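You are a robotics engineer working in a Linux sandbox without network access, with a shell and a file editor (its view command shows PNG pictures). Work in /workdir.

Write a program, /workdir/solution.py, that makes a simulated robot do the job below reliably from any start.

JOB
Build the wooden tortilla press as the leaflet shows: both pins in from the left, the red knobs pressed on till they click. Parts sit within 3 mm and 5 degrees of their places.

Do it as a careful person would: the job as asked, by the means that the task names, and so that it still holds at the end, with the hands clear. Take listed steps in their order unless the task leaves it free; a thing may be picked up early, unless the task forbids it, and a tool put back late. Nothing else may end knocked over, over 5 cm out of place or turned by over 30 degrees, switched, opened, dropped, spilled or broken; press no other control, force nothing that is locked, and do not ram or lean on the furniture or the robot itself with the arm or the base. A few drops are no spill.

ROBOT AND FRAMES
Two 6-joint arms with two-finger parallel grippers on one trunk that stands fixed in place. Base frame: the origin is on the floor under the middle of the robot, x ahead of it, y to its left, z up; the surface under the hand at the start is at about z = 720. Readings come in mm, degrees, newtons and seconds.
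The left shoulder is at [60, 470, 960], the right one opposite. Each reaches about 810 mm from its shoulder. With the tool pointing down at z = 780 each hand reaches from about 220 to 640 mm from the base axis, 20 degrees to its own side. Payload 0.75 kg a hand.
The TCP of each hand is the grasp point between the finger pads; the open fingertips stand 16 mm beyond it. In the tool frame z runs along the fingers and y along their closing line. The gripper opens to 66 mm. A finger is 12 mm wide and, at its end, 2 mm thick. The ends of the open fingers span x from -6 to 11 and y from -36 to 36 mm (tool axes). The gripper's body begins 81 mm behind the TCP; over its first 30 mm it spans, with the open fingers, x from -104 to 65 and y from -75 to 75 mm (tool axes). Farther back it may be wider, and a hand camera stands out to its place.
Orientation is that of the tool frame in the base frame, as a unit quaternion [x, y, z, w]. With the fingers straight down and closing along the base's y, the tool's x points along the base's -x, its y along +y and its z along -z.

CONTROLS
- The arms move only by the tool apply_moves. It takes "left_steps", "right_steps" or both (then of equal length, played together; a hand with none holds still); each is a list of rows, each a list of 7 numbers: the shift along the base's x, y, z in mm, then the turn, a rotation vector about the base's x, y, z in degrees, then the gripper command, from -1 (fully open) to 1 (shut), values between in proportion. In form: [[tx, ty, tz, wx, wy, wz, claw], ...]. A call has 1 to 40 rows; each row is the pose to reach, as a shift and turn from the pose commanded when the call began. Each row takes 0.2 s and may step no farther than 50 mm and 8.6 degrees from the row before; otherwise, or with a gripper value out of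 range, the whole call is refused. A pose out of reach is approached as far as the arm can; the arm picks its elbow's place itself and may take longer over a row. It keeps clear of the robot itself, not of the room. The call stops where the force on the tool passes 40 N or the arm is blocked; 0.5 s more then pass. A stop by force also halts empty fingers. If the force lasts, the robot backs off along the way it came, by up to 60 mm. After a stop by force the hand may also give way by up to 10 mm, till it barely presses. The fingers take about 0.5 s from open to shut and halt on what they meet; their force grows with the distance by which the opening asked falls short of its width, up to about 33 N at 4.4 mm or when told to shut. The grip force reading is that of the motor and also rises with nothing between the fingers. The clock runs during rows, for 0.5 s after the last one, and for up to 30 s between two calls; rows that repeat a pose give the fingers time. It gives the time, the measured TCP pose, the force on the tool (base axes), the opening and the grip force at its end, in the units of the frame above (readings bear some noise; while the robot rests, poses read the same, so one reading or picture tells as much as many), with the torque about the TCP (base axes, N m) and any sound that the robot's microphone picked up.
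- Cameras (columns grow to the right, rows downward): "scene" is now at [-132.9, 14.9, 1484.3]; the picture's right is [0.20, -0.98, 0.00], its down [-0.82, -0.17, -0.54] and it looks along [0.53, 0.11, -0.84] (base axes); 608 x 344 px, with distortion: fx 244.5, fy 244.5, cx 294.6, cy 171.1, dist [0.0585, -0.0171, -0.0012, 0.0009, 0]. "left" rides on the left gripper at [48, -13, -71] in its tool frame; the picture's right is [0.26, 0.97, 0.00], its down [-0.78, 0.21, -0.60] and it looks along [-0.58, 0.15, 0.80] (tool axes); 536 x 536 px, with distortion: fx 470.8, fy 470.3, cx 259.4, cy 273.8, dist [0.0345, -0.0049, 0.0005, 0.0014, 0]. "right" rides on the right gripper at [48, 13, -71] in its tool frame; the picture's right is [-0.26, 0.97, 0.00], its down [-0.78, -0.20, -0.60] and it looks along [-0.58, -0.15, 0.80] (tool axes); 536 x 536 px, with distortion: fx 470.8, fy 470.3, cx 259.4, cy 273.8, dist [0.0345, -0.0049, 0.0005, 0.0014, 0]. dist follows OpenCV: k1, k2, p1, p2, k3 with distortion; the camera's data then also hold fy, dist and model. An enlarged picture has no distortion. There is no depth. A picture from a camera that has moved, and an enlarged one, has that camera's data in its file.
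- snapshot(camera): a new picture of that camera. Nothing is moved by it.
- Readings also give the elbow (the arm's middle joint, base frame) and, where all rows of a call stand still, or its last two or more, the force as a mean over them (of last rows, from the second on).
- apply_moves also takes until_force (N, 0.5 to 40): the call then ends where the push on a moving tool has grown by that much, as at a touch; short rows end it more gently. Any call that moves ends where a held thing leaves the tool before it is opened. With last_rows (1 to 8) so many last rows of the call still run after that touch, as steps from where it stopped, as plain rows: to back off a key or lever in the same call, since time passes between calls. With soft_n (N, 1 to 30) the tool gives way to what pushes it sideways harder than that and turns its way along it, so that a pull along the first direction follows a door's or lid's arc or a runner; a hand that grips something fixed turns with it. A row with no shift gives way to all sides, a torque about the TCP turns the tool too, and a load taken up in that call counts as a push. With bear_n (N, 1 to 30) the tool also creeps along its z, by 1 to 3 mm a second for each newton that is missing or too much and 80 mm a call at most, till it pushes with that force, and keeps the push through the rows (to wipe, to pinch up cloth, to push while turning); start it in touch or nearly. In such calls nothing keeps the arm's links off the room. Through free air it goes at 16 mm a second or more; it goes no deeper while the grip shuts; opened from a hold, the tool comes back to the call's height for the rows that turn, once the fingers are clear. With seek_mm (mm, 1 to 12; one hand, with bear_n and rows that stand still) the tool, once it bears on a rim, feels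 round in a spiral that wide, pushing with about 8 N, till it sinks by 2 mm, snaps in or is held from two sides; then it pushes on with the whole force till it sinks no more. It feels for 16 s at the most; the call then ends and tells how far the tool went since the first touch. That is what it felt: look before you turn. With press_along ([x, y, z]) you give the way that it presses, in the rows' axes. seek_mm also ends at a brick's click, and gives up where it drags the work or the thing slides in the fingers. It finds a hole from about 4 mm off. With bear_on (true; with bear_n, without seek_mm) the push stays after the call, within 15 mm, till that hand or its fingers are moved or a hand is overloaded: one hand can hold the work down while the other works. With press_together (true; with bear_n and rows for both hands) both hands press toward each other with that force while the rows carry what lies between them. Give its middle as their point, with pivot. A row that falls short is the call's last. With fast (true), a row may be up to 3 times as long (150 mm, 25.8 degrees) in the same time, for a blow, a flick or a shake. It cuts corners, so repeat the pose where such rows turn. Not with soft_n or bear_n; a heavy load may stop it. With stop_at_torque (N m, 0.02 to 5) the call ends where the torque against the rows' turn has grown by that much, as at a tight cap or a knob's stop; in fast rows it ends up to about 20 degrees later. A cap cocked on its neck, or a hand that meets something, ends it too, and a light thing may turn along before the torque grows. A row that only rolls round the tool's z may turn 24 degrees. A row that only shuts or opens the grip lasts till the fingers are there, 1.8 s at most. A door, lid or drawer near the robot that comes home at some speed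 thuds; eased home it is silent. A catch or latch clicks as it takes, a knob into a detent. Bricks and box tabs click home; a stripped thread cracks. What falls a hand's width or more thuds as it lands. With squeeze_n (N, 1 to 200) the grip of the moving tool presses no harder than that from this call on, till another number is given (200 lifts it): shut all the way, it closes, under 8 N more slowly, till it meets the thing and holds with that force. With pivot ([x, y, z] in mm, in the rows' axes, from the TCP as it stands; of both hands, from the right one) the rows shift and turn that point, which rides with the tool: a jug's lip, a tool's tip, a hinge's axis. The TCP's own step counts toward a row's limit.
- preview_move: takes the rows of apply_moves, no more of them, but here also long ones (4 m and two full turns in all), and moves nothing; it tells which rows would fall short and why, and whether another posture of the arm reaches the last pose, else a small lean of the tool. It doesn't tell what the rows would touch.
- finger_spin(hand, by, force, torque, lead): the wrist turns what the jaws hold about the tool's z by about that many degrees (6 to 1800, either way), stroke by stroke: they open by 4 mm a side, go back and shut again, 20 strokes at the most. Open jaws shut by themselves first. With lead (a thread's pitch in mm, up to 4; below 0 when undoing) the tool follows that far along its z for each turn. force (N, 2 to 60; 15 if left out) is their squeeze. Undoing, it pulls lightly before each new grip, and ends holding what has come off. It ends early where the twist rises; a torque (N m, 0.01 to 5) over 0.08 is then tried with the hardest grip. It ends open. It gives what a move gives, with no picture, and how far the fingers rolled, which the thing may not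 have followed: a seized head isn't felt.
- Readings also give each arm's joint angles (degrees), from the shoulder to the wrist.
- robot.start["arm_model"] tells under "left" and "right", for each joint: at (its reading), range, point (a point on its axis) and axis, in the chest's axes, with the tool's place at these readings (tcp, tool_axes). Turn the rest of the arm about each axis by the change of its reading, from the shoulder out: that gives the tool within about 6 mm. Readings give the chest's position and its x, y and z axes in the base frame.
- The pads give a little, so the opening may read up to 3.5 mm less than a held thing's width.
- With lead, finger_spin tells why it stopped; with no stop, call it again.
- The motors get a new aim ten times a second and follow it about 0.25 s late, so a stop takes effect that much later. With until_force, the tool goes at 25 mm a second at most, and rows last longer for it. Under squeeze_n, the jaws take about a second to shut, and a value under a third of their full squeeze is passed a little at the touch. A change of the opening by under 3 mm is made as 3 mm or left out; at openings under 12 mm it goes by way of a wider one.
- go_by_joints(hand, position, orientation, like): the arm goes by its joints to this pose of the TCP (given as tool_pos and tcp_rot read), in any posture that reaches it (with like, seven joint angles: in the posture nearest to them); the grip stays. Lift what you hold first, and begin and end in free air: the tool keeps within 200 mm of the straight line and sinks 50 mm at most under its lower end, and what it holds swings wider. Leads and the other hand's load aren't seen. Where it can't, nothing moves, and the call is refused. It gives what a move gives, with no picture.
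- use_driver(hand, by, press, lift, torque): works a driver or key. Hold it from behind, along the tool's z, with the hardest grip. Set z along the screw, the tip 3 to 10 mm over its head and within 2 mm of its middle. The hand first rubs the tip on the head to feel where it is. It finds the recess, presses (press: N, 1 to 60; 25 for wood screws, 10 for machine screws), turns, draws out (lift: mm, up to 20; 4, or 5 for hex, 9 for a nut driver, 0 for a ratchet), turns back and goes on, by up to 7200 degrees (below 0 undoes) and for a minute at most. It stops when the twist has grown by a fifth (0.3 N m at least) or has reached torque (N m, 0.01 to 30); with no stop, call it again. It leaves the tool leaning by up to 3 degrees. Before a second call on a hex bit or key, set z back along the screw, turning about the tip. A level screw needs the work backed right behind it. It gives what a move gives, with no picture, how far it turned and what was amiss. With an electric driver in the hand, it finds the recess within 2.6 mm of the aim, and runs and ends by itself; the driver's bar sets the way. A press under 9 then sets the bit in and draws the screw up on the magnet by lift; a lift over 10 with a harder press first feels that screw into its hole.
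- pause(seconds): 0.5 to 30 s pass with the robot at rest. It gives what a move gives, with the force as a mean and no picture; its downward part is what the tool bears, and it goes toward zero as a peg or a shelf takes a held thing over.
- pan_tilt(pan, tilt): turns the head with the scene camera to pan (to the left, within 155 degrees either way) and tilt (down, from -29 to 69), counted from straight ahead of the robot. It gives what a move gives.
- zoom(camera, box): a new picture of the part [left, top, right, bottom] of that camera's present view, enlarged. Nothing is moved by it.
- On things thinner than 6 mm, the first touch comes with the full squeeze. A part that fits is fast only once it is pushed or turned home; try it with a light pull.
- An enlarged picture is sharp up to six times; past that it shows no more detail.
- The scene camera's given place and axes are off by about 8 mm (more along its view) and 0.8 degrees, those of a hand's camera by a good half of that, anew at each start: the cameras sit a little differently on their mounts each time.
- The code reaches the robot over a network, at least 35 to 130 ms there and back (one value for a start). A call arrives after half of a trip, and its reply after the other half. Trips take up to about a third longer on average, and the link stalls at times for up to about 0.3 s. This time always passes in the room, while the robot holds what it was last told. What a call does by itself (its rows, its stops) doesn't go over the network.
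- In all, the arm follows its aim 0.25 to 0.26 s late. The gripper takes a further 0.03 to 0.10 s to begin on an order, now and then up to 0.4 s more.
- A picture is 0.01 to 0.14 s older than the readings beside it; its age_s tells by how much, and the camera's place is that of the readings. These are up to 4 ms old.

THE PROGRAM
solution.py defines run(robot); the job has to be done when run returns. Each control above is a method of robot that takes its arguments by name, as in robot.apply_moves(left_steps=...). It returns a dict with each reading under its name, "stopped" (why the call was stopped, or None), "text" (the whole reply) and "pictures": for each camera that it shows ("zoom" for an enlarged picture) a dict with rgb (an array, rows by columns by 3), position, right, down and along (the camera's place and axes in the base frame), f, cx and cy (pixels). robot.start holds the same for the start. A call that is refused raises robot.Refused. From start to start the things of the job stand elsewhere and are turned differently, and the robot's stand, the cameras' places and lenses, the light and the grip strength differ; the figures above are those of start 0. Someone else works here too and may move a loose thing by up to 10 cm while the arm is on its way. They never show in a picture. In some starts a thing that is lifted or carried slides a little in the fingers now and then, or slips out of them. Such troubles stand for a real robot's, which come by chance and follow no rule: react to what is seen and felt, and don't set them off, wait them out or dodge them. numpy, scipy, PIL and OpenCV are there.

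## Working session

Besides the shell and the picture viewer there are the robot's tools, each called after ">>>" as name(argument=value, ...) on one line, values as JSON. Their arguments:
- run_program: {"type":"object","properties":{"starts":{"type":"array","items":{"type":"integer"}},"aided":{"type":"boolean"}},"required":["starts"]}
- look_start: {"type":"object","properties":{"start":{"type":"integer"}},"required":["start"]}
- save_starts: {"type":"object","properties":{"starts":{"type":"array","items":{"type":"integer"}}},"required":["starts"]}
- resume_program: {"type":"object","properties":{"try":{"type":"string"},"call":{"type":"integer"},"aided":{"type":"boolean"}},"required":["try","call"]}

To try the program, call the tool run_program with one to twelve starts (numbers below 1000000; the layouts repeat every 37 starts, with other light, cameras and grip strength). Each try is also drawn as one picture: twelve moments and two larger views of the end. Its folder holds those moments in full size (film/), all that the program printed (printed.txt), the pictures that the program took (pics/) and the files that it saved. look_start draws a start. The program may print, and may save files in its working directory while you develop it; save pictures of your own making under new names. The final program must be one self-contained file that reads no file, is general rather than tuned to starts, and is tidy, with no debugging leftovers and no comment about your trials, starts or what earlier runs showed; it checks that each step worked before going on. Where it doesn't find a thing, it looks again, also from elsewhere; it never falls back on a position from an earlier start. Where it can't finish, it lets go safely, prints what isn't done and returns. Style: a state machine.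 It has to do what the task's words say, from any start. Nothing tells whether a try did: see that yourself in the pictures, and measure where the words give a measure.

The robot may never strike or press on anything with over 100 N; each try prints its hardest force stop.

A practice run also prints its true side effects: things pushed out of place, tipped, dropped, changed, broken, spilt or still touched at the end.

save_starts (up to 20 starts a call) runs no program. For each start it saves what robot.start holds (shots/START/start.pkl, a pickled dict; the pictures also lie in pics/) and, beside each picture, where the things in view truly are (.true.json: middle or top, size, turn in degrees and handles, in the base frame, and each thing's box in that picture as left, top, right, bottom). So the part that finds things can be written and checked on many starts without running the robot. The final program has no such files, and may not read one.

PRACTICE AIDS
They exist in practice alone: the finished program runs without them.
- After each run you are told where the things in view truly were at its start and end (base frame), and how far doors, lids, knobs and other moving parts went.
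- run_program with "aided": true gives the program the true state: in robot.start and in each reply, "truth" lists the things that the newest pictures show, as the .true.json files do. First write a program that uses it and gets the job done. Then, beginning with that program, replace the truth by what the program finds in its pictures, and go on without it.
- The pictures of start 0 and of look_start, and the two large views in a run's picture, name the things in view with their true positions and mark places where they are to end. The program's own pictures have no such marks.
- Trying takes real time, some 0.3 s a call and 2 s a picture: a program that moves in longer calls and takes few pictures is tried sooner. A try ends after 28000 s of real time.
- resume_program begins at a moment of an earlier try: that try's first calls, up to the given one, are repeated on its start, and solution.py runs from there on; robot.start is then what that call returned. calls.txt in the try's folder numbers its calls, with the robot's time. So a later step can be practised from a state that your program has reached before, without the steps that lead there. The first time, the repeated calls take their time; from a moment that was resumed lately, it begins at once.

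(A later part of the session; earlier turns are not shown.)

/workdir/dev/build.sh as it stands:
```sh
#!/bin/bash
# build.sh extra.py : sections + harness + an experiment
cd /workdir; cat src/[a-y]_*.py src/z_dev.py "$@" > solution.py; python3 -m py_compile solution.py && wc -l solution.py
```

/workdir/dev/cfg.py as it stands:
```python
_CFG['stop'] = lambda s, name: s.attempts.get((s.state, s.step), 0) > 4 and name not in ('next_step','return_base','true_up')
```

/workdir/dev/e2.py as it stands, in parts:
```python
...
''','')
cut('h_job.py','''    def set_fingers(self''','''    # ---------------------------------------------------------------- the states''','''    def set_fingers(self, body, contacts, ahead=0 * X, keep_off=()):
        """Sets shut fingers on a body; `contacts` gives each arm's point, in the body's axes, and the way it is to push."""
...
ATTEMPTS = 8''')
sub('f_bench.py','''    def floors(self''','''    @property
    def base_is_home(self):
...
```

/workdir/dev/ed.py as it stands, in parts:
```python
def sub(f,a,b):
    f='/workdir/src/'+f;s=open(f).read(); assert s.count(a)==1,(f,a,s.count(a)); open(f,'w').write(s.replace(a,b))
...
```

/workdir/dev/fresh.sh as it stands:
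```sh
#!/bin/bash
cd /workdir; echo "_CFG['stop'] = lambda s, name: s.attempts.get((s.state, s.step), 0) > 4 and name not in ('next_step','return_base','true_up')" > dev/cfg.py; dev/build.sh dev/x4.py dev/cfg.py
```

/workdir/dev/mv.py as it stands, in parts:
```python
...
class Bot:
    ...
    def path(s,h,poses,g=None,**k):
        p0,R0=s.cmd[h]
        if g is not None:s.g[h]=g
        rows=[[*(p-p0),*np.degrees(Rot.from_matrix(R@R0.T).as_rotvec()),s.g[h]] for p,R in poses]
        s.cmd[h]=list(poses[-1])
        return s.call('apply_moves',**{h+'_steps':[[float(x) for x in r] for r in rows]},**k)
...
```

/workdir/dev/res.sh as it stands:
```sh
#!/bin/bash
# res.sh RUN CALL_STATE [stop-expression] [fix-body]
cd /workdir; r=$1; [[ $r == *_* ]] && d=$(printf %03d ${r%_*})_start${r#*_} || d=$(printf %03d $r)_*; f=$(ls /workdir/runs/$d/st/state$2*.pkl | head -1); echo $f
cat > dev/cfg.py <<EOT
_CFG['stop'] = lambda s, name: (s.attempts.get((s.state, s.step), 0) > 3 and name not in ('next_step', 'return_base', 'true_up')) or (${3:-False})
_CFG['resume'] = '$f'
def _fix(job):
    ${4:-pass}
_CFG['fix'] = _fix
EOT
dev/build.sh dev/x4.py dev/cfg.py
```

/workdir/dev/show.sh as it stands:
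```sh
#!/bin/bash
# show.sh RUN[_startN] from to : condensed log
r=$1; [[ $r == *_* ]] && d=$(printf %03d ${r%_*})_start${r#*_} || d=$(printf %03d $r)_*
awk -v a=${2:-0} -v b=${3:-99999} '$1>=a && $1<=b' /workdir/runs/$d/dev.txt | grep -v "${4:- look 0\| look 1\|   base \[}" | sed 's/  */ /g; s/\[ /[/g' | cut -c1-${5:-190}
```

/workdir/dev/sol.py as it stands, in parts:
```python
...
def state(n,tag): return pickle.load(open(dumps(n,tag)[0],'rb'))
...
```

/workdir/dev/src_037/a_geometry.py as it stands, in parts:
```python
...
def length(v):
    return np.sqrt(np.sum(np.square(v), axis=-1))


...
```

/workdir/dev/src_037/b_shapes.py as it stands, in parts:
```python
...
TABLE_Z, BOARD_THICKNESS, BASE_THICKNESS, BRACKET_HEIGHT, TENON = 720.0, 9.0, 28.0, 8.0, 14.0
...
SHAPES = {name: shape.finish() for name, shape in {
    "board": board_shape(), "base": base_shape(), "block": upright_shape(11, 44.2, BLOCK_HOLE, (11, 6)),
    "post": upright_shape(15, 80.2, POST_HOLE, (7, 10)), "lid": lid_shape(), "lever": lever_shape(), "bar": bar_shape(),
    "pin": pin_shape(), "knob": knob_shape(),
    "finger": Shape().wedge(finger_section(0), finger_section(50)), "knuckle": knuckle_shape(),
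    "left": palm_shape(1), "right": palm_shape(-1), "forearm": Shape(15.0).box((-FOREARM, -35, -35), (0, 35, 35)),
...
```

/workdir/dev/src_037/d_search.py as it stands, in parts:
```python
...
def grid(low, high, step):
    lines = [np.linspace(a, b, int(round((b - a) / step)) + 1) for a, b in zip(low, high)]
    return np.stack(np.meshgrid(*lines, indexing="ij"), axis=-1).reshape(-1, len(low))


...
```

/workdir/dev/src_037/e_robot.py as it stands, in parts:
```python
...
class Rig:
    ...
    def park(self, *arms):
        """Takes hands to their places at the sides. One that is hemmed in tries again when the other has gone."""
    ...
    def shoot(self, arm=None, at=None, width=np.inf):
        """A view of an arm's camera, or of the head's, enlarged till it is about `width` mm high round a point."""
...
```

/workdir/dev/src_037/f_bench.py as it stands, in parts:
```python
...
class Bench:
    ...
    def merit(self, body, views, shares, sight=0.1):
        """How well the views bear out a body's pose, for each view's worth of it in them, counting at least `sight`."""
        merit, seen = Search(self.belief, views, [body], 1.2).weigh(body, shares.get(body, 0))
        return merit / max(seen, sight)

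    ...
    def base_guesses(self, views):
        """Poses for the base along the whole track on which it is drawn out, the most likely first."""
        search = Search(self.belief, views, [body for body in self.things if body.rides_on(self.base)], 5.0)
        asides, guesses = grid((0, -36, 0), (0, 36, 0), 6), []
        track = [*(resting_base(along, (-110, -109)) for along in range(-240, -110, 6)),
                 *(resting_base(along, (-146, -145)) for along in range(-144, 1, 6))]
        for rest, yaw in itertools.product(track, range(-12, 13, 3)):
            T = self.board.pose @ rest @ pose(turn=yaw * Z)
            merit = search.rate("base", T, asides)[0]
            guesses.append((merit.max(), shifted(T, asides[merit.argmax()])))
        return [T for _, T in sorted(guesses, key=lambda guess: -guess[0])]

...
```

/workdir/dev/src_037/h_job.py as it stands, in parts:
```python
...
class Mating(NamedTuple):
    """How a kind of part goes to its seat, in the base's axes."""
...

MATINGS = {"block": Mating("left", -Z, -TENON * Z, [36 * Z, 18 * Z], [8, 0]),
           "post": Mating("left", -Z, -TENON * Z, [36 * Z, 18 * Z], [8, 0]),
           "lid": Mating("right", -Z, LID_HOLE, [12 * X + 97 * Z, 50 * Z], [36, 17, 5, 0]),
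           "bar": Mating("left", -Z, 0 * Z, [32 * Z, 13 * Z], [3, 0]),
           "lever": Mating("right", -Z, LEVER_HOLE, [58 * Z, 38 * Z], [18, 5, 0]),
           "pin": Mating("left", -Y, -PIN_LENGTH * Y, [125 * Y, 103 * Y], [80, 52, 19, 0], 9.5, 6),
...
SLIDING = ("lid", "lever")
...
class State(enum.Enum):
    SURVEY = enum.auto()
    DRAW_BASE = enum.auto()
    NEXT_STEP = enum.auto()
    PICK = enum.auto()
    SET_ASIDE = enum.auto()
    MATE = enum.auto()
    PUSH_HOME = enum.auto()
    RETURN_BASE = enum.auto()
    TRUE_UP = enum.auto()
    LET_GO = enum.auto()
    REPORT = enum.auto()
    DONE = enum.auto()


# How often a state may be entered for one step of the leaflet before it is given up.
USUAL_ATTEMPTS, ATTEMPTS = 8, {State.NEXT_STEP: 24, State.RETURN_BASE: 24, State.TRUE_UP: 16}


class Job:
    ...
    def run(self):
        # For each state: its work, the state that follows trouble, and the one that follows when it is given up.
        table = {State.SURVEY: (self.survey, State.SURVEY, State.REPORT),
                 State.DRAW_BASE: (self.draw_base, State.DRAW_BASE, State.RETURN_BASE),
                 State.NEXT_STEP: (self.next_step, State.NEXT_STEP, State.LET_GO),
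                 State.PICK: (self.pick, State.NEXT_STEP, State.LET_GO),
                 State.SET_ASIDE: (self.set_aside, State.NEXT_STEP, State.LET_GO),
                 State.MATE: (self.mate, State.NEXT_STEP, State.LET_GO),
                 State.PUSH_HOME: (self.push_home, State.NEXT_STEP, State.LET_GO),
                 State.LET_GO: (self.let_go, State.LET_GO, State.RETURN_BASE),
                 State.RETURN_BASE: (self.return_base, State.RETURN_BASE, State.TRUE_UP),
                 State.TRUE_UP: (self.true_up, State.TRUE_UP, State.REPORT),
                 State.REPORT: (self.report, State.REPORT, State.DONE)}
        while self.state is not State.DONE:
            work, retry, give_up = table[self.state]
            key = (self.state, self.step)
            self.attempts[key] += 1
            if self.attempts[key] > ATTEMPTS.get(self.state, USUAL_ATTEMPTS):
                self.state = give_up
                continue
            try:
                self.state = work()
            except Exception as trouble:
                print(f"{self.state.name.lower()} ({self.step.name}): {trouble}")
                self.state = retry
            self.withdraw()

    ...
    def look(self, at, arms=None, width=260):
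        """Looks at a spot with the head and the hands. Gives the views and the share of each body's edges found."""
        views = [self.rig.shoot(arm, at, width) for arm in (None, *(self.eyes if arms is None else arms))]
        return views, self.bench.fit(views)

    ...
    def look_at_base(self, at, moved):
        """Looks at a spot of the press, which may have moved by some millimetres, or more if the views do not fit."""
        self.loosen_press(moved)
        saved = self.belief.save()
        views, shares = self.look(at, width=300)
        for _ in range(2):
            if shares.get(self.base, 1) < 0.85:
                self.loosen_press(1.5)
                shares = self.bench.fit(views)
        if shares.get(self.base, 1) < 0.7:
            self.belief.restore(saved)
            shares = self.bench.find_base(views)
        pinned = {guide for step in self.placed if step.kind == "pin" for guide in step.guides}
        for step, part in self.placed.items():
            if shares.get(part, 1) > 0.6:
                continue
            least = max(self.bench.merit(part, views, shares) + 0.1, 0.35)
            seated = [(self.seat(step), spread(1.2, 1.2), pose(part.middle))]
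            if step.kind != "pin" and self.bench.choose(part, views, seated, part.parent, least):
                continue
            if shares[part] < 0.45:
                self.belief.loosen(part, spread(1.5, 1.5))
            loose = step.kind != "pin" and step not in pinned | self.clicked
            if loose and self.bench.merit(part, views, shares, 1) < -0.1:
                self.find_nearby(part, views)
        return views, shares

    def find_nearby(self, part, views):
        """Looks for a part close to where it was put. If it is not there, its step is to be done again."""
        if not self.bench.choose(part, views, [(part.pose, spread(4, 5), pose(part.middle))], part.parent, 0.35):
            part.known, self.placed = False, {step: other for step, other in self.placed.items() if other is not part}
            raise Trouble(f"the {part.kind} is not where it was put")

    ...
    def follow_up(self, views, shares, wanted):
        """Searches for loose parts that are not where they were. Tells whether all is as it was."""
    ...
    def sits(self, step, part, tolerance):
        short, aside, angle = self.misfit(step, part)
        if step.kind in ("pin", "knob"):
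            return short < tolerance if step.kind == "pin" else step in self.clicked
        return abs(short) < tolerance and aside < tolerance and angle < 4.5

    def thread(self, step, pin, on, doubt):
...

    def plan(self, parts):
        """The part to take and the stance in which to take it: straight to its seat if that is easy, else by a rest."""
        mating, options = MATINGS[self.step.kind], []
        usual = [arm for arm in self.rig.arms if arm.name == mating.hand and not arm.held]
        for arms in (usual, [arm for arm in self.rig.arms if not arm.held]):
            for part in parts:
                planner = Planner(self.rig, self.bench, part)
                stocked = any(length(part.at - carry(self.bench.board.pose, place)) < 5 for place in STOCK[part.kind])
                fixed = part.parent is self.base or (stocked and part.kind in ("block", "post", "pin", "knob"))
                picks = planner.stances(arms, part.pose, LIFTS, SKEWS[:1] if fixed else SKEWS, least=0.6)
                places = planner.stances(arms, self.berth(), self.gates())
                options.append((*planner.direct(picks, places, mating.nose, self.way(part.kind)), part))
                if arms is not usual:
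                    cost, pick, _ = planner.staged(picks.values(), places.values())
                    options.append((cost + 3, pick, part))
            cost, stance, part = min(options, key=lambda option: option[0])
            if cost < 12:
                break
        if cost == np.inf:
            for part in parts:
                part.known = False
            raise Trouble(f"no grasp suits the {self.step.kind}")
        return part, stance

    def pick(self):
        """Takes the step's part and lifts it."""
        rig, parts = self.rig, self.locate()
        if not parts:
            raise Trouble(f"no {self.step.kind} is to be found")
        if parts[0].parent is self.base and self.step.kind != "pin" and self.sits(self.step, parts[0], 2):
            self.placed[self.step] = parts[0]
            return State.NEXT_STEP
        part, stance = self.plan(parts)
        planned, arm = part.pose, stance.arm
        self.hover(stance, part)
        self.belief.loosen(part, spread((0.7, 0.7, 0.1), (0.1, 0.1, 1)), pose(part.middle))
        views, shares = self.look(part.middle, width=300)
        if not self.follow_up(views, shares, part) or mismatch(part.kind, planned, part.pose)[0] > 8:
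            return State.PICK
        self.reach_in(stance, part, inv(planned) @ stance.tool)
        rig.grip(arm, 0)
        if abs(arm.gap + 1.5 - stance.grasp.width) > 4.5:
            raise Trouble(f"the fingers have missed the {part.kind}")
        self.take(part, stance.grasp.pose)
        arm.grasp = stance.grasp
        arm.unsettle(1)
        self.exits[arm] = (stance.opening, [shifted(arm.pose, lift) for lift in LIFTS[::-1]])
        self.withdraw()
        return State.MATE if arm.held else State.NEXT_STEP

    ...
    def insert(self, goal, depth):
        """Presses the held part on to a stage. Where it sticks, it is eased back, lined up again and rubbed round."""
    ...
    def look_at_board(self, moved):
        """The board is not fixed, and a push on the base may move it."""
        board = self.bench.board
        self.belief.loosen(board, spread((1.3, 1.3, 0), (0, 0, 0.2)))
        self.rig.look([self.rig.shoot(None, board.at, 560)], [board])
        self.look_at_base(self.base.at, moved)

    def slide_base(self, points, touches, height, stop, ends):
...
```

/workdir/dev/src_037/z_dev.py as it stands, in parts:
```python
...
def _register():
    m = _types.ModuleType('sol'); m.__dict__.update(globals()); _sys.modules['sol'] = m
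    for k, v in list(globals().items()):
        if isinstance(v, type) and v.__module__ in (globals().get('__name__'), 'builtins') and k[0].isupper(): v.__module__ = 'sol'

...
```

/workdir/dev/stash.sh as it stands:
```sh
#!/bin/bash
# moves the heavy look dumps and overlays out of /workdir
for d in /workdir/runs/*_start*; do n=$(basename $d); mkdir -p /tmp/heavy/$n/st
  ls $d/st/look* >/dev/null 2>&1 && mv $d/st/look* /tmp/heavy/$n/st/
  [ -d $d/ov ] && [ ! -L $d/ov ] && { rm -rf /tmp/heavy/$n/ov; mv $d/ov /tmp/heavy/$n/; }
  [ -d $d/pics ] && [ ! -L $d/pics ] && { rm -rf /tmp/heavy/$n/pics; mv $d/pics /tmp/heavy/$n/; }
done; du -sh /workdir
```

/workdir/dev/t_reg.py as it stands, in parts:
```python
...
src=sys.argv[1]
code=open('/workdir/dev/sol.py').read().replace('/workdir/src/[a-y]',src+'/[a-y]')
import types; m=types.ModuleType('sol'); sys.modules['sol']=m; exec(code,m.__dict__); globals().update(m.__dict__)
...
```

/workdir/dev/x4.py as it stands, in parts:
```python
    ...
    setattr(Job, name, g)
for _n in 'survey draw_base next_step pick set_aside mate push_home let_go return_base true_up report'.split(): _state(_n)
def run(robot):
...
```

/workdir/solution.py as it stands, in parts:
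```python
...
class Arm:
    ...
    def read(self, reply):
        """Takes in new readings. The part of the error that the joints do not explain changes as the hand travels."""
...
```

```bash
cd /workdir; grep "placed.*post\|released\| base \[" runs/037_start87/dev.txt | awk '$1>=100 && $1<=330' | sed 's/  */ /g' | cut -c1-150 | awk 'NR%3==0 || /post|released/'; grep "placed.*post" runs/037_start87/dev.txt | tail -4| sed 's/  */ /g'; ls /tmp/heavy/037_start87/ov | awk '$1>="0184" && $1<="0320"' | tr '\n' ' '; for r in runs/037*; do grep -m1 "placed right lever post" $r/dev.txt | sed 's/  */ /g'; grep -m1 "placed left lever post" $r/dev.txt | sed 's/  */ /g'; done
```

```text
 108 176 released [100. 31.3 0.5] [ 0.1 -0.2 -0.1]
 125 204 base [-210.9 -3.7 28.9] [-0. -5. 1.6] ends [[-327.9, -7.0, -9.4], [-88.9, -0.4, 11.4]]
 147 226 base [-210.8 -3.6 28.9] [ 0. -5.2 1.3] ends [[-327.8, -6.2, -9.8], [-88.8, -0.9, 11.8]]
 166 259 base [-210.7 -3.3 28.9] [ 0.1 -5.2 1.2] ends [[-327.7, -5.7, -9.8], [-88.7, -0.7, 11.9]]
 178 272 base [-210.6 -2.7 29. ] [ 0.2 -5.3 0.9] ends [[-327.5, -4.5, -9.9], [-88.5, -0.7, 12.1]]
 197 299 base [-210.6 -2.8 29. ] [ 0.2 -5.4 0.9] ends [[-327.4, -4.6, -10.2], [-88.5, -0.8, 12.5]]
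 211 321 base [-210.4 -2.5 29. ] [ 0.2 -5.2 0.7] ends [[-327.4, -3.7, -9.8], [-88.4, -1.0, 12.0]]
 226 338 base [-210.4 -2.8 29. ] [ 0.2 -5.3 0.7] ends [[-327.3, -4.2, -10.0], [-88.3, -1.2, 12.3]]
 247 374 base [-210.7 -1.8 29.1] [ 0.2 -5.4 -0. ] ends [[-327.5, -1.6, -10.2], [-88.5, -1.8, 12.5]]
 257 385 base [-210.8 -1.8 29.1] [ 0.3 -5.3 -0. ] ends [[-327.6, -1.6, -10.0], [-88.7, -1.7, 12.3]]
 276 404 base [-210.9 -1.9 29. ] [ 0.2 -5.2 0. ] ends [[-327.9, -1.8, -9.8], [-88.9, -1.7, 12.0]]
 276 404 released [-100.2 -27.6 2.3] [-0.5 0.2 0.2]
 276 404 placed right lever post [-100.2 -27.6 2.3] [-0.5 0.2 0.2] misfit [2.3 0.3 0.6]
 286 422 base [-211. -1.9 28.8] [ 0.2 -5. 0. ] ends [[-328.1, -1.8, -9.6], [-89.0, -1.8, 11.5]]
 305 443 base [-211.1 -1.9 28.9] [ 0.4 -5. 0.1] ends [[-328.2, -1.8, -9.4], [-89.1, -1.6, 11.5]]
 313 452 released [-100.2 27.1 2. ] [-0.6 -0.2 0.1]
 313 452 placed left lever post [-100.2 27.1 2. ] [-0.6 -0.2 0.1] misfit [2. 0.5 0.6]
 329 485 base [-211.2 -1.9 29.1] [ 0.3 -5. 0.2] ends [[-328.2, -2.0, -9.3], [-89.2, -1.4, 11.8]]
1066 1707 placed right lever post [-99.6 -27.2 -0. ] [-0.2 0.2 -1.3] misfit [-0. 0.4 1.3]
1066 1707 placed left lever post [-99.7 27.9 0. ] [-0.2 0. 0.4] misfit [0. 0.4 0.5]
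1071 1714 placed right lever post [-99.5 -27.9 0. ] [-0.1 -0.2 -0.6] misfit [0. 0.6 0.6]
1071 1714 placed left lever post [-99.8 27.8 0. ] [ 0.1 -0.1 0.1] misfit [0. 0.5 0.2]
0184_033.jpg 0190_034.jpg 0197_035.jpg 0204_036.jpg 0208_037.jpg 0211_038.jpg 0216_039.jpg 0220_040.jpg 0226_041.jpg 0232_042.jpg 0239_043.jpg 0247_044.jpg 0251_045.jpg 0254_046.jpg 0257_047.jpg 0265_048.jpg 0272_049.jpg 0276_050.jpg 0279_051.jpg 0286_052.jpg 0289_053.jpg 0297_054.jpg 0305_055.jpg 0309_056.jpg 0313_057.jpg 0317_058.jpg  144 229 placed right lever post [-100.1 -27.6 0.6] [-0.2 0.3 0. ] misfit [0.6 0.2 0.4]
 173 268 placed left lever post [-99.6 27.5 0.3] [-0.4 0.2 0.6] misfit [0.3 0.4 0.7]
 159 262 placed right lever post [-99.6 -27.4 -0.4] [-0.1 -0.2 0.1] misfit [-0.4 0.5 0.2]
 190 306 placed left lever post [-99.6 27.1 -0.3] [-0.4 -0. -0.2] misfit [-0.3 0.6 0.5]
 220 332 placed right lever post [-100. -27.7 1.8] [-0.4 0. 0.5] misfit [1.8 0.3 0.7]
 251 372 placed left lever post [-100. 27.4 0.2] [-0.5 0.2 0.6] misfit [0.2 0.2 0.8]
 150 239 placed right lever post [-99.8 -27.7 0.8] [-0.3 0.3 -0.1] misfit [0.8 0.3 0.5]
 184 284 placed left lever post [-100. 27.5 0.3] [-0.2 0.2 0.6] misfit [0.2 0.1 0.7]
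 151 234 placed right lever post [-100.2 -27.6 0. ] [-0.1 0.1 0. ] misfit [0. 0.3 0.1]
 185 277 placed left lever post [-100. 27.4 -0.2] [-0.4 0. -0.8] misfit [-0.2 0.2 0.9]
 157 265 placed right lever post [-99.9 -27.6 -0.3] [-0.1 -0.1 0.1] misfit [-0.3 0.2 0.2]
 191 310 placed left lever post [-99.7 27.2 -0.3] [-0.5 0. -0.5] misfit [-0.3 0.5 0.7]
 164 264 placed right lever post [-99.9 -27.7 0.1] [-0. -0. -0.3] misfit [0.1 0.3 0.3]
 205 315 placed left lever post [-100. 27.4 -0.3] [-0.4 -0. -0.3] misfit [-0.3 0.2 0.5]
 152 254 placed right lever post [-100.1 -27.3 0.2] [-0.3 0.3 -1.3] misfit [0.2 0.2 1.4]
 178 291 placed left lever post [-100.2 27.3 1.2] [-0.6 -0.2 -0.2] misfit [1.2 0.3 0.6]
 276 404 placed right lever post [-100.2 -27.6 2.3] [-0.5 0.2 0.2] misfit [2.3 0.3 0.6]
 313 452 placed left lever post [-100.2 27.1 2. ] [-0.6 -0.2 0.1] misfit [2. 0.5 0.6]
 136 228 placed right lever post [-100.3 -27.7 1.5] [-0.5 0.4 0.6] misfit [1.5 0.5 0.8]
 166 269 placed left lever post [-99.8 27.7 0.1] [-0.4 0.2 0.7] misfit [0.1 0.2 0.8]
 147 251 placed right lever post [-100.2 -27.6 0.6] [-0.4 0.2 -0.1] misfit [0.6 0.4 0.5]
 182 298 placed left lever post [-99.6 26.9 0.1] [-0.4 0.1 0. ] misfit [0.1 0.8 0.5]
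 176 341 placed right lever post [-99.7 -27.7 0.5] [-0.3 -0.1 -1.3] misfit [0.5 0.4 1.3]
 209 387 placed left lever post [-100.1 27.3 1.7] [-0.4 -0.1 -0.7] misfit [1.7 0.3 0.8]
```

```bash
cd /workdir; grep -n "TROUBLE" runs/037_start74/dev.txt | cut -c1-80; n=$(grep TROUBLE runs/037_start74/dev.txt | head -1 | awk '{print $1}'); dev/show.sh 37_74 $((n-36)) $((n+36)) " look 0\|   base \[\|settle" 130 | grep "watch\|TROU\|released\|press"; grep -n TROUBLE runs/037_start{62,88}/dev.txt
```

```text
105: 138   231   TROUBLE the block does not go in
 107 188 press 2 calls l miss [0.1 -0.1 1.3] F [-9.3 12.7 5.1]
 108 189 press 1 calls l miss [0.2 -0.1 0.7] F [3.5 -2.9 4.3]
 110 189 watch True nose [-0.4 0.3 7.3] ang 0.9 sd [0.4 0.3 0.3 0.3 0.5 0.4] F [3.5 -2.9 4.3] gap 21.1
 111 192 press 1 calls l miss [-0.1 0.4 1.4] F [-13.2 18.9 8.1]
 114 196 press 3 calls l miss [-0.3 0.7 -1.8] F [-9.4 11. 12.9]
 116 196 watch True nose [-2.2 -0.4 2. ] ang 1.5 sd [0.4 0.3 0.3 0.3 0.6 0.4] F [-9.4 11. 12.9] gap 21.1
 120 202 press 3 calls l miss [1.9 0.9 -1.9] F [-11.9 14.4 11.9]
 122 202 watch True nose [-2.4 -0.6 1.6] ang 1.7 sd [0.4 0.3 0.3 0.3 0.6 0.4] F [-11.9 14.4 11.9] gap 21.1
 128 215 press 4 calls l miss [0.6 1.1 -0.8] F [-11.7 13.8 13. ]
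 130 215 watch True nose [-0.6 -0.2 1.8] ang 3.1 sd [0.5 0.3 0.3 0.3 0.6 0.4] F [-11.7 13.8 13. ] gap 21.1
 135 228 press 3 calls l miss [0.4 1.4 -2.2] F [2.1 -7.5 11.5]
 137 228 watch True nose [-2. -0.4 2.1] ang 2.9 sd [0.5 0.3 0.3 0.3 0.5 0.4] F [2.1 -7.5 11.5] gap 21.1
 138 231 TROUBLE the block does not go in
 141 233 watch True nose [-3.5 0.2 35.6] ang 4.5 sd [0.4 0.2 0.2 0.2 0.3 0.3] F [9.9 -14.3 -8.5] gap 21.1
 144 237 watch True nose [1.3 0.3 36.1] ang 1.5 sd [0.4 0.3 0.3 0.3 0.4 0.4] F [10.7 -18.3 -7.4] gap 21.1
 150 244 watch True nose [-0.9 0.1 15.4] ang 0.8 sd [0.3 0.2 0.2 0.3 0.4 0.3] F [-3. 3.9 3.1] gap 21.1
 159 256 press 4 calls l miss [-0.1 0. -1.1] F [-7.9 9.4 9.2]
 161 259 press 2 calls l miss [-1.1 0.7 -6.4] F [-7.1 6.2 11.8]
 163 259 watch True nose [0.4 -0.3 14.4] ang 1.8 sd [0.4 0.2 0.3 0.3 0.5 0.4] F [-7.1 6.2 11.8] gap 21.1
 165 262 press 1 calls l miss [0.5 -0.3 -0. ] F [-8.9 14.4 5.6]
 167 265 press 2 calls l miss [0.3 -0.4 1.3] F [-7.5 12.1 6.7]
 169 265 watch True nose [-0.7 0.6 6.5] ang 0.7 sd [0.4 0.2 0.3 0.3 0.5 0.4] F [-7.5 12.1 6.7] gap 21.1
 170 267 press 1 calls l miss [0.7 -0.7 0.3] F [1.9 -4.6 4.3]
 174 272 press 4 calls l miss [0.2 0.4 -1.3] F [-13.2 17.2 13. ]
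runs/037_start62/dev.txt:474: 543   901   TROUBLE the pin has shifted in the fingers
runs/037_start88/dev.txt:215: 222   344   TROUBLE the lid has shifted in the fingers
```

```bash
cd /workdir/dev; cat > /tmp/e1.py <<'E'
import sys; sys.path.insert(0,'/workdir/dev')
from ed import *
f='h_job.py'
sub(f,'''MATINGS = {"block": Mating("left", -Z, -TENON * Z, [36 * Z, 18 * Z], [8, 0]),
           "post": Mating("left", -Z, -TENON * Z, [36 * Z, 18 * Z], [8, 0]),
''','''MATINGS = {**dict.fromkeys(("block", "post"), Mating("left", -Z, -TENON * Z, [36 * Z, 18 * Z], [8, 0], slack=3)),
''')
sub(f,'''        return abs(short) < tolerance and aside < tolerance and angle < 4.5
''','''        return abs(short) < MATINGS[step.kind].slack + 1.3 and aside < tolerance and angle < 4.5
''')
sub(f,'''    NEXT_STEP = enum.auto()
''','''    NEXT_STEP = enum.auto()
    TAKE_STOCK = enum.auto()
''')
sub(f,'''USUAL_ATTEMPTS, ATTEMPTS = 8, {State.NEXT_STEP: 24, State.RETURN_BASE: 24, State.TRUE_UP: 16}
''','''USUAL_ATTEMPTS, ATTEMPTS = 8, {State.NEXT_STEP: 24, State.TAKE_STOCK: 16, State.RETURN_BASE: 24, State.TRUE_UP: 16}
''')
sub(f,'''                 State.PICK: (self.pick, State.NEXT_STEP, State.LET_GO),
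                 State.SET_ASIDE: (self.set_aside, State.NEXT_STEP, State.LET_GO),
                 State.MATE: (self.mate, State.NEXT_STEP, State.LET_GO),
                 State.PUSH_HOME: (self.push_home, State.NEXT_STEP, State.LET_GO),
''','''                 State.TAKE_STOCK: (self.take_stock, State.TAKE_STOCK, State.LET_GO),
                 State.PICK: (self.pick, State.TAKE_STOCK, State.LET_GO),
                 State.SET_ASIDE: (self.set_aside, State.TAKE_STOCK, State.LET_GO),
                 State.MATE: (self.mate, State.TAKE_STOCK, State.LET_GO),
                 State.PUSH_HOME: (self.push_home, State.TAKE_STOCK, State.LET_GO),
''')
sub(f,'''            if loose and self.bench.merit(part, views, shares, 1) < -0.1:
                self.find_nearby(part, views)
        return views, shares
''','''            if loose and not self.covered(part, shares) and self.bench.merit(part, views, shares, 1) < -0.1:
                self.find_nearby(part, views)
        return views, shares

    def covered(self, part, shares):
        """Whether another part has gone astray so close by that it may hide this one."""
        others = [other for other in self.bench.parts if other not in self.placed.values()]
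        return any(length(other.middle - part.middle) < SHAPES[other.kind].size + 40
                   for other in others if not other.known or shares.get(other, 1) < 0.5)
''')
sub(f,'''    def plan(self, parts):
''','''    def take_stock(self):
        """After trouble: takes the hands away and finds out where the base is, and what lies loose on it."""
        self.eyes = []
        self.rig.park(*self.rig.arms)
        views, shares = self.look_at_board(1)
        for part in self.bench.parts:
            if part.known and part.parent is self.base and part not in self.placed.values():
                self.follow_up(views, shares, part)
        return State.NEXT_STEP

    def plan(self, parts):
''')
sub(f,'''        self.rig.look([self.rig.shoot(None, board.at, 560)], [board])
        self.look_at_base(self.base.at, moved)
''','''        self.rig.look([self.rig.shoot(None, board.at, 560)], [board])
        return self.look_at_base(self.base.at, moved)
''')
sub(f,'''        if parts[0].parent is self.base and self.step.kind != "pin" and self.sits(self.step, parts[0], 2):
''','''        tolerance = 1.2 if self.step.kind in SLIDING else 2
        if parts[0].parent is self.base and self.step.kind != "pin" and self.sits(self.step, parts[0], tolerance):
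''')
sub('f_bench.py','grid((0, -36, 0), (0, 36, 0), 6)','grid((0, -84, 0), (0, 84, 0), 6)')
E
python3 /tmp/e1.py; cd ..; sed -i "s/for _n in 'survey draw_base next_step pick/for _n in 'survey draw_base next_step take_stock pick/" dev/x4.py; sed -i "s/('next_step', 'return_base', 'true_up')/('next_step', 'take_stock', 'return_base', 'true_up')/" dev/res.sh; sed -i "s/('next_step','return_base','true_up')/('next_step','take_stock','return_base','true_up')/" dev/fresh.sh;  ls runs/037_start85/st | tail -12; dev/res.sh 37_85 0506_next "name == 'pick' and s.step.name == 'lever pin'" "job.state = State.TAKE_STOCK"; cd dev; python3 undef.py | tail -5
```

```text
state0405_mate.pkl
state0430_next_step.pkl
state0430_pick.pkl
state0442_mate.pkl
state0506_next_step.pkl
state0506_pick.pkl
state0519_mate.pkl
state0521_next_step.pkl
state0521_pick.pkl
state0525_pick.pkl
state0527_next_step.pkl
state0527_pick.pkl
/workdir/runs/037_start85/st/state0506_next_step.pkl
2856 solution.py
unused local variants in legs
unused local fixed in touching
unused local before in shove
unused local pieces in post_watcher
longest line 120 lines 2719
```

>>> resume_program(try="037_start85", call=506)

```text
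start 85: the program ran to its end; ended at 970 s after 70 calls; force stops 0; side effects: none; picture: runs/038_start85/film.png
truly, at the start (base frame, mm): hinge block middle [718.0, 349.0, 758.0], turned -137.0 degrees; hinge block middle [619.0, 305.0, 758.0], turned -90.0 degrees; lever post middle [490.0, 223.0, 776.0], turned 5.0 degrees; lever post middle [485.0, 305.0, 776.0], turned -90.0 degrees; press lid middle [585.0, -320.0, 753.0], turned -90.0 degrees; pressure bar middle [540.0, 455.0, 734.0], turned 43.0 degrees; press lever middle [586.0, -185.0, 741.0], turned -90.0 degrees; steel pin middle [625.0, 194.0, 745.0], turned -1.0 degrees; steel pin middle [545.0, 194.0, 745.0], turned -1.0 degrees; red knob middle [625.0, -126.0, 743.0], turned -91.0 degrees; red knob middle [545.0, -126.0, 743.0], turned -90.0 degrees; press base middle [585.0, 10.0, 743.0], turned -90.0 degrees; tortilla press board middle [585.0, 10.0, 733.0], turned -90.0 degrees
truly, at the end (base frame, mm): hinge block middle [475.0, 49.0, 782.0], turned -94.0 degrees; hinge block middle [472.0, -14.0, 782.0], turned -93.0 degrees; lever post middle [272.0, -4.0, 783.0], turned -94.0 degrees; lever post middle [274.0, 52.0, 783.0], turned -92.0 degrees; press lid middle [389.0, 26.0, 784.0], turned -95.0 degrees; pressure bar middle [363.0, 29.0, 802.0], turned 85.0 degrees; press lever middle [371.0, 21.0, 822.0], turned -92.0 degrees; steel pin middle [624.0, 194.0, 745.0], turned 0.0 degrees; steel pin middle [473.0, 21.0, 794.0], turned -1.0 degrees; red knob middle [625.0, -125.0, 743.0], turned -89.0 degrees; red knob middle [470.0, -34.0, 794.0], turned 3.0 degrees; press base middle [377.0, 21.0, 744.0], turned -92.0 degrees; tortilla press board middle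 [585.0, 10.0, 733.0], turned -90.0 degrees
```

```bash
cd /workdir; cat runs/038_start85/printed.txt; dev/show.sh 38_85 0 9999 "settle\|press\|   base \[" 210 | head -70
```

```text
 506 0 ===== take_stock lever 1 cpu 2
 507 857 travel l [327.6 469.6 976.9] miss 2.9 0.6 q [0. -16. 119. 1. 75. 0.]
 508 863 travel r [326.6 -469.3 980.6] miss 6.9 2.2 q [0. -18. 121. -2. 74. -1.]
 509 863 look 0509_001 board 0.89 | l 0.0/0.0 r 0.0/0.0 cpu 0.2
 510 863 look 0510_002 board 0.45 base 0.40 lid 0.28 lever 0.54 knob 0.15 post 0.37 post 0.39 block 0.15 block 0.61 bar 0.37 pin 0.25 | l 0.0/0.0 r 0.0/0.0 cpu 0.8
 510 863 look 0510_003 board 0.45 base 0.41 lid 0.31 lever 0.60 knob 0.07 post 0.38 post 0.33 block 0.51 block 0.68 bar 0.24 pin 0.20 | l 0.0/0.0 r 0.0/0.0 cpu 0.5
 510 863 look 0510_004 board 0.46 base 0.42 lid 0.29 lever 0.62 knob 0.20 post 0.36 post 0.35 block 0.60 block 0.69 bar 0.25 pin 0.47 | l 0.0/0.0 r 0.0/0.0 cpu 0.5
 510 863 look 0510_005 board 0.45 base 0.40 lid 0.27 lever 0.62 knob 0.19 post 0.35 post 0.39 block 0.16 block 0.50 bar 0.35 pin 0.23 | l 0.0/0.0 r 0.0/0.0 cpu 0.4
 510 863 look 0510_006 board 0.74 base 0.72 lid 0.47 lever 0.46 knob 0.91 post 0.93 post 0.83 block 0.93 block 0.88 bar 0.27 pin 0.92 | l 0.0/0.0 r 0.0/0.0 cpu 0.2
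 510 863 look 0510_007 board 0.69 base 0.66 lid 0.46 lever 0.37 knob 0.89 post 0.93 post 0.83 block 0.85 block 0.26 bar 0.26 pin 0.84 | l 0.0/0.0 r 0.0/0.0 cpu 0.4
 510 863 ===== next_step lever 1 cpu 6
 510 863 placed lever [7.7 -13.4 65. ] [0. -0. 5.1] misfit [-0. 24.9 5.1]
 510 863 ===== next_step lever 2 cpu 6
 510 863 ===== pick lever 1 cpu 6
 510 863 plan lever [374.9 8.7 821.8] right cost 1.7+0.6 z [0.08, 0.01, -1.0] open 38 tip [0. 0. 8.]
 511 876 travel r [372.9 4.2 840.4] miss 9.1 1.3 q [59. 48. 53. -6. 77. -126.]
 513 876 look 0513_008 board 0.81 base 0.83 lid 0.86 lever 0.51 post 0.89 post 0.73 bar 0.87 pin 0.60 finger 1.00 finger 0.82 | l 0.1/0.0 r 1.0/0.7 cpu 0.7
 513 876 ===== pick lever 2 cpu 8
 513 876 plan lever [377.7 7. 830.7] right cost 0.9+1.1 z [0.17, -0.01, -0.99] open 38 tip [1.4 0. -5.3]
 514 888 travel r [373. 6.7 850.7] miss 9.0 0.3 q [60. 47. 54. -11. 75. 56.]
 516 888 look 0516_009 board 0.84 base 0.86 lid 0.87 lever 0.62 knob 0.98 post 0.95 post 0.93 block 0.75 block 0.93 bar 0.92 pin 0.56 pin 0.98 finger 1.00 finger 0.83 | l 0.1/0.0 r 0.7/0.3 cpu 0.7
 516 888 ===== pick lever 3 cpu 10
 516 888 plan lever [373.4 7.7 831.9] right cost 0.4+1.5 z [0.37, 0.0, -0.93] open 38 tip [1.8 0. -3. ]
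 517 892 travel r [360.1 7.2 864.6] miss 0.9 0.2 q [65. 40. 67. -24. 65. 66.]
 519 892 look 0519_010 board 0.87 base 0.89 lid 0.91 lever 0.74 knob 0.94 post 0.92 post 0.92 block 0.82 block 0.97 bar 0.92 pin 0.64 pin 0.94 finger 0.99 finger 0.82 | l 0.0/0.0 r 0.1/0.1 cpu 0.8
 522 898 grip r 0 -> 23.4
 523 900 ===== mate lever 1 cpu 12
 525 900 look 0525_011 board 0.91 base 0.90 lid 0.84 lever 0.73 post 0.93 post 0.88 bar 0.89 pin 0.98 finger 0.93 finger 0.75 | l 0.0/0.0 r 0.2/0.1 cpu 0.6
 525 900 watch True nose [10.3 -26.9 66.7] ang 14.4 sd [0.4 0.4 0.5 0.5 0.2 0.1] F [-1.8 -3.4 -10.8] gap 23.4
 526 907 travel l [300.1 161.6 929. ] miss 1.6 0.2 q [32. 8. 111. 46. 65. -49.]
 527 909 travel r [365.7 25.3 878.5] miss 3.0 0.6 q [70. 41. 66. -37. 65. 82.]
 531 910 look 0531_012 board 0.91 base 0.92 lid 0.89 lever 0.65 knob 1.00 knob 0.97 post 0.96 post 0.91 block 0.97 block 0.92 bar 0.95 pin 0.51 pin 0.92 finger 0.91 finger 0.97 finger 0.98 finger 0.66 | l 1.0/0
 531 910 watch True nose [1.1 -1.3 57.3] ang 1.1 sd [0.2 0.3 0.3 0.3 0.1 0.1] F [10.3 26.4 -3.6] gap 23.4
 536 916 look 0536_013 board 0.91 base 0.91 lid 0.88 lever 0.69 knob 0.95 knob 0.97 post 0.97 post 0.95 block 0.96 bar 0.87 pin 0.85 finger 0.91 finger 0.97 finger 0.95 finger 0.69 | l 0.1/0.1 r 0.3/0.0 cpu 0.9
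 536 916 watch True nose [-0.2 -0. 37.2] ang 0.1 sd [0.2 0.2 0.2 0.2 0.1 0.1] F [-7.3 -20.3 0.3] gap 23.4
 540 923 look 0540_014 board 0.90 base 0.93 lid 0.87 lever 0.76 knob 1.00 knob 1.00 post 0.97 post 0.92 block 0.96 block 1.00 bar 0.96 pin 0.63 pin 0.97 finger 0.92 finger 0.93 finger 0.96 finger 0.73 | l 0.0/0
 540 923 watch True nose [-0.2 -0.7 37.5] ang 18.3 sd [0.2 0.2 0.2 0.2 0.1 0.1] F [8. 21.6 -6.3] gap 23.4
 554 944 look 0554_015 board 0.93 base 0.93 lid 0.92 lever 0.74 knob 0.90 post 0.97 post 0.92 block 0.99 bar 0.89 finger 0.92 finger 0.97 finger 0.93 finger 0.67 | l 0.1/0.0 r 0.5/0.2 cpu 1.1
 554 944 watch True nose [0.6 0.6 15.6] ang 0.6 sd [0.2 0.2 0.3 0.2 0.1 0.1] F [-9.2 -22.4 1.2] gap 23.4
 563 955 look 0563_016 board 0.92 base 0.92 lid 0.92 lever 0.75 knob 0.95 post 0.93 post 0.93 block 0.95 bar 0.82 finger 0.96 finger 0.93 finger 0.88 finger 0.65 | l 0.0/0.0 r 0.3/0.1 cpu 0.9
 563 955 watch True nose [-0.3 -1. 2.4] ang 1.3 sd [0.2 0.2 0.3 0.2 0.1 0.1] F [-9.3 -23. 0.3] gap 23.4
 568 961 look 0568_017 board 0.94 base 0.94 lid 0.94 lever 0.80 knob 0.96 post 0.97 post 0.94 block 0.94 bar 0.87 finger 0.95 finger 0.94 finger 0.87 finger 0.65 | l 0.0/0.0 r 0.1/0.1 cpu 0.9
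 568 961 watch True nose [-0. 0.6 -0.4] ang 0.6 sd [0.2 0.2 0.3 0.2 0.1 0.1] F [-9.3 -23.9 2.9] gap 23.4
 569 966 grip r 38 -> 38.4
 572 966 look 0572_018 board 0.89 base 0.88 lid 0.91 lever 0.70 knob 1.00 knob 0.95 post 0.97 post 0.89 block 0.93 block 0.87 bar 0.87 pin 1.00 finger 0.93 finger 0.96 finger 0.92 finger 0.83 | l 0.0/0.0 r 0.1/
 576 969 look 0576_019 board 0.87 base 0.89 lid 0.91 lever 0.75 knob 0.97 knob 0.90 post 0.98 post 0.89 block 0.91 block 0.90 bar 0.85 pin 0.59 pin 0.97 finger 0.95 finger 0.94 finger 0.99 finger 0.82 | l 0.0/0
 576 969 released [1.2 0.6 64.7] [-0. 0. 0.6]
 576 969 ===== next_step lever 3 cpu 36
 576 969 placed lever [1.2 0.6 64.7] [-0. 0. 0.6] misfit [-0.1 0.1 0.6]
 576 969 ===== pick lever pin 1 cpu 36
 576 969 stopped by request
```

```bash
cd /workdir; dev/res.sh 37_84 0528_next "name == 'pick' and s.step.name == 'lever knob'" "job.state = State.TAKE_STOCK"; cd dev; python3 -c "
from sol import *
_register()
j=state('37_84','0528_next_step'); print([s.name for s in j.placed], [(p.kind,p.known) for p in j.bench.parts])"
```

```text
/workdir/runs/037_start84/st/state0528_next_step.pkl
2856 solution.pyTraceback (most recent call last):
  File "<string>", line 3, in <module>
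    _register()
    ^^^^^^^^^
NameError: name '_register' is not defined
```

>>> resume_program(try="037_start84", call=528)

```text
start 84: the program ran to its end; ended at 1051 s after 151 calls; force stops 0; side effects: none; picture: runs/039_start84/film.png
truly, at the start (base frame, mm): hinge block middle [713.0, 319.0, 758.0], turned 78.0 degrees; hinge block middle [619.0, 255.0, 758.0], turned -90.0 degrees; lever post middle [551.0, 255.0, 776.0], turned -90.0 degrees; lever post middle [485.0, 255.0, 776.0], turned -90.0 degrees; press lid middle [586.0, -370.0, 753.0], turned -90.0 degrees; pressure bar middle [647.0, 382.0, 736.0], turned 14.0 degrees; press lever middle [586.0, -235.0, 741.0], turned -90.0 degrees; steel pin middle [625.0, 144.0, 745.0], turned -2.0 degrees; steel pin middle [545.0, 144.0, 745.0], turned -2.0 degrees; red knob middle [625.0, -175.0, 743.0], turned -94.0 degrees; red knob middle [545.0, -175.0, 743.0], turned -93.0 degrees; press base middle [585.0, -40.0, 743.0], turned -90.0 degrees; tortilla press board middle [585.0, -40.0, 733.0], turned -90.0 degrees
truly, at the end (base frame, mm): hinge block middle [471.0, -13.0, 781.0], turned 88.0 degrees; hinge block middle [469.0, -76.0, 781.0], turned -92.0 degrees; lever post middle [269.0, -66.0, 783.0], turned -91.0 degrees; lever post middle [270.0, -11.0, 783.0], turned -91.0 degrees; press lid middle [385.0, -41.0, 783.0], turned -92.0 degrees; pressure bar middle [357.0, -39.0, 802.0], turned 88.0 degrees; press lever middle [368.0, -41.0, 822.0], turned -91.0 degrees; steel pin middle [267.0, -36.0, 813.0], turned 178.0 degrees; steel pin middle [468.0, -41.0, 794.0], turned -2.0 degrees; red knob middle [625.0, -176.0, 743.0], turned -90.0 degrees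; red knob middle [466.0, -96.0, 793.0], turned 0.0 degrees; press base middle [373.0, -42.0, 744.0], turned -92.0 degrees; tortilla press board middle [585.0, -40.0, 733.0], turned -90.0 degrees
```

```bash
cd /workdir; cat runs/039_start84/printed.txt; dev/show.sh 39_84 0 9999 "settle\|press \|   base \[" 180 | grep -v "look 05[6-9]\|look 06" | head -50; dev/stash.sh
```

```text
 528 0 ===== take_stock lever 1 cpu 1
 529 824 travel l [325.9 470.2 973.3] miss 1.5 0.5 q [2. -15. 120. -5. 75. -3.]
 530 832 travel r [326.6 -469.5 978.4] miss 4.6 1.3 q [1. -16. 119. -1. 74. -1.]
 531 832 look 0531_001 board 0.94 | l 0.0/0.0 r 0.0/0.0 cpu 0.2
 532 832 look 0532_002 board 0.86 base 0.86 lid 0.80 knob 0.77 post 0.95 post 0.86 block 0.92 block 0.89 bar 0.24 pin 0.71 | l 0.0/0.0 r 0.0/0.0 cpu 0.9
 532 832 ===== next_step lever 1 cpu 3
 532 832 placed pressure bar [-10.4 -0.4 45.1] [-0.3 -0. 0.6] misfit [-0.3 1.5 0.7]
 532 832 ===== pick lever 1 cpu 3
 533 832 look 0533_003 board 0.82 base 0.84 lid 0.84 knob 0.77 knob 0.86 post 0.92 post 0.87 block 0.94 block 1.00 bar 0.59 pin 0.78 pin 0.64 | l 0.0/0.0 r 0.0/0.0 cpu 0.5
 533 832 look 0533_004 board 0.82 base 0.84 lid 0.84 knob 0.77 knob 0.88 post 0.94 post 0.87 block 0.94 block 1.00 bar 0.57 pin 0.78 pin 0.64 | l 0.0/0.0 r 0.0/0.0 cpu 0.4
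 533 832 look 0533_005 board 0.83 base 0.84 lid 0.84 knob 0.78 knob 0.88 post 0.96 post 0.87 block 0.93 block 1.00 bar 0.57 pin 0.75 pin 0.66 | l 0.0/0.0 r 0.0/0.0 cpu 0.3
 533 832 plan lever [351.1 -41.7 821.3] right cost 0.7+1.5 z [-0.0, -0.03, -1.0] open 38 tip [0. 0. 3.5]
 534 845 travel r [351.4 -42.2 848.3] miss 4.7 0.5 q [57. 40. 66. -2. 74. -123.]
 536 845 look 0536_006 board 0.84 base 0.86 lid 0.90 lever 0.58 post 0.95 post 0.84 bar 0.84 pin 0.64 finger 0.79 finger 0.76 | l 0.2/0.0 r 0.7/0.8 cpu 0.7
 536 845 ===== pick lever 2 cpu 7
 536 845 plan lever [353.6 -41.8 822.5] right cost 0.7+1.5 z [0.06, 0.0, -1.0] open 38 tip [0. 0. 3.5]
 537 848 travel r [350.8 -43. 846.9] miss 7.2 0.7 q [58. 38. 70. -4. 70. -122.]
 539 848 look 0539_007 board 0.83 base 0.84 lid 0.89 lever 0.55 post 0.93 post 0.85 bar 0.79 pin 0.62 finger 0.85 finger 0.75 | l 0.0/0.0 r 0.3/0.1 cpu 0.6
 544 857 grip r 0 -> 23.4
 545 859 ===== mate lever 1 cpu 9
 547 859 look 0547_008 board 0.94 base 0.95 lid 0.96 lever 0.73 post 0.98 post 0.92 bar 0.82 finger 0.91 finger 0.66 | l 0.0/0.0 r 0.4/0.2 cpu 0.8
 547 859 watch False nose [-16. 2. 40.] ang 1.2 sd [0.3 0.3 0.3 0.6 0.2 0.2] F [0.2 -0.8 -9.6] gap 23.4
 548 866 travel l [293.4 103.7 934.8] miss 1.0 0.4 q [41. 14. 103. 40. 64. -45.]
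 549 867 travel r [367.3 -45.3 877.5] miss 1.4 0.2 q [56. 37. 66. -3. 74. -123.]
 552 867 look 0552_009 board 0.83 base 0.82 lid 0.84 lever 0.77 knob 0.89 knob 1.00 post 0.95 post 0.89 block 0.96 bar 0.32 pin 1.00 finger 0.93 finger 0.91 finger 0.94 finger 0.62
 552 867 look 0552_010 board 0.84 base 0.83 lid 0.84 lever 0.79 knob 0.90 knob 1.00 post 0.95 post 0.91 block 0.95 bar 0.37 pin 1.00 finger 0.93 finger 0.91 finger 0.94 finger 0.62
 552 867 look 0552_011 board 0.86 base 0.85 lid 0.84 lever 0.77 knob 0.90 knob 1.00 post 0.95 post 0.91 block 0.92 bar 0.53 pin 1.00 finger 0.93 finger 0.94 finger 0.94 finger 0.62
 552 867 watch True nose [-0.3 -0.9 57.2] ang 0.4 sd [0.2 0.2 0.2 0.2 0.1 0.1] F [-12. -17.8 -3.2] gap 23.4
 558 877 look 0558_012 board 0.90 base 0.90 lid 0.81 lever 0.71 knob 0.89 knob 0.97 post 0.94 post 0.86 block 0.95 bar 0.98 pin 0.98 finger 0.94 finger 0.93 finger 0.90 finger 0.61
 558 877 watch True nose [-0.1 0.5 39.5] ang 0.2 sd [0.2 0.2 0.2 0.2 0.1 0.1] F [-6.9 -9. -5. ] gap 23.4
 569 891 watch True nose [-1. -0.8 37.3] ang 17.6 sd [0.2 0.2 0.2 0.2 0.1 0.1] F [12.2 16.1 -4.6] gap 23.4
 582 909 watch True nose [0.4 -0.1 17.4] ang 0.3 sd [0.2 0.2 0.2 0.2 0.1 0.1] F [-1.3 -4. -8. ] gap 23.2
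 589 918 watch True nose [-0.3 -0.5 3.3] ang 0.5 sd [0.2 0.2 0.3 0.2 0.1 0.1] F [-5.7 -7.8 3. ] gap 23.2
 596 927 watch True nose [0.5 0.4 -0.1] ang 0.8 sd [0.2 0.2 0.3 0.2 0.1 0.1] F [-5.2 -8.4 4.1] gap 23.2
 597 932 grip r 38 -> 38.3
 604 936 released [1.7 0.9 64.6] [-0.1 0. 0.3]
 604 936 ===== next_step lever 2 cpu 40
 604 936 placed lever [1.7 0.9 64.6] [-0.1 0. 0.3] misfit [-0.2 0.7 0.3]
 604 936 ===== pick lever pin 1 cpu 40
 604 936 plan pin [625.1 139.7 743.9] left cost 1.7+1.9 z [0.24, -0.48, -0.84] open 36 tip [0. 7.2 -1.3]
 605 956 travel r [324.7 -469.7 980. ] miss 6.7 1.6 q [1. -17. 120. -1. 74. -1.]
 606 960 travel l [616.1 209.9 770.1] miss 4.8 0.7 q [19. 52. 68. 30. 43. -100.]
 621 978 grip l 0 -> 20.7
 622 980 ===== mate lever pin 1 cpu 50
 624 980 watch True nose [345.2 192.5 -74.4] ang 3.6 sd [0.4 0.4 0.6 0.3 0.7 0.2] F [-1.6 0. -9.7] gap 20.7
 625 990 travel r [261.9 -90.7 862.5] miss 5.6 0.2 q [40. 19. 126. 87. 49. -19.]
 636 1003 travel l [276.4 132.3 821. ] miss 9.2 1.4 q [43. 18. 123. 53. 38. -99.]
 639 1004 watch True nose [-0.4 124.8 -0.2] ang 0.2 sd [0.2 0.3 0.4 0.3 0.6 0.2] F [1.2 0.2 6.2] gap 20.7
 646 1012 watch True nose [0.6 104. 1.6] ang 0.5 sd [0.2 0.3 0.4 0.2 0.6 0.1] F [9.2 -8.5 -8.5] gap 20.7
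 653 1020 watch True nose [0.6 79.1 1. ] ang 1.3 sd [0.3 0.2 0.5 0.3 0.6 0.2] F [-8.5 10.2 2.7] gap 20.7
677M	/workdir
```

```bash
cd /workdir; cp -r src dev/src_040; dev/fresh.sh; tail -2 solution.py; python3 -c "import ast;ast.parse(open('solution.py').read())" && echo ok
```

```text
2852 solution.py
        import traceback; _say(traceback.format_exc()); raise
_CFG['stop'] = lambda s, name: s.attempts.get((s.state, s.step), 0) > 4 and name not in ('next_step','take_stock','return_base','true_up')
ok
```

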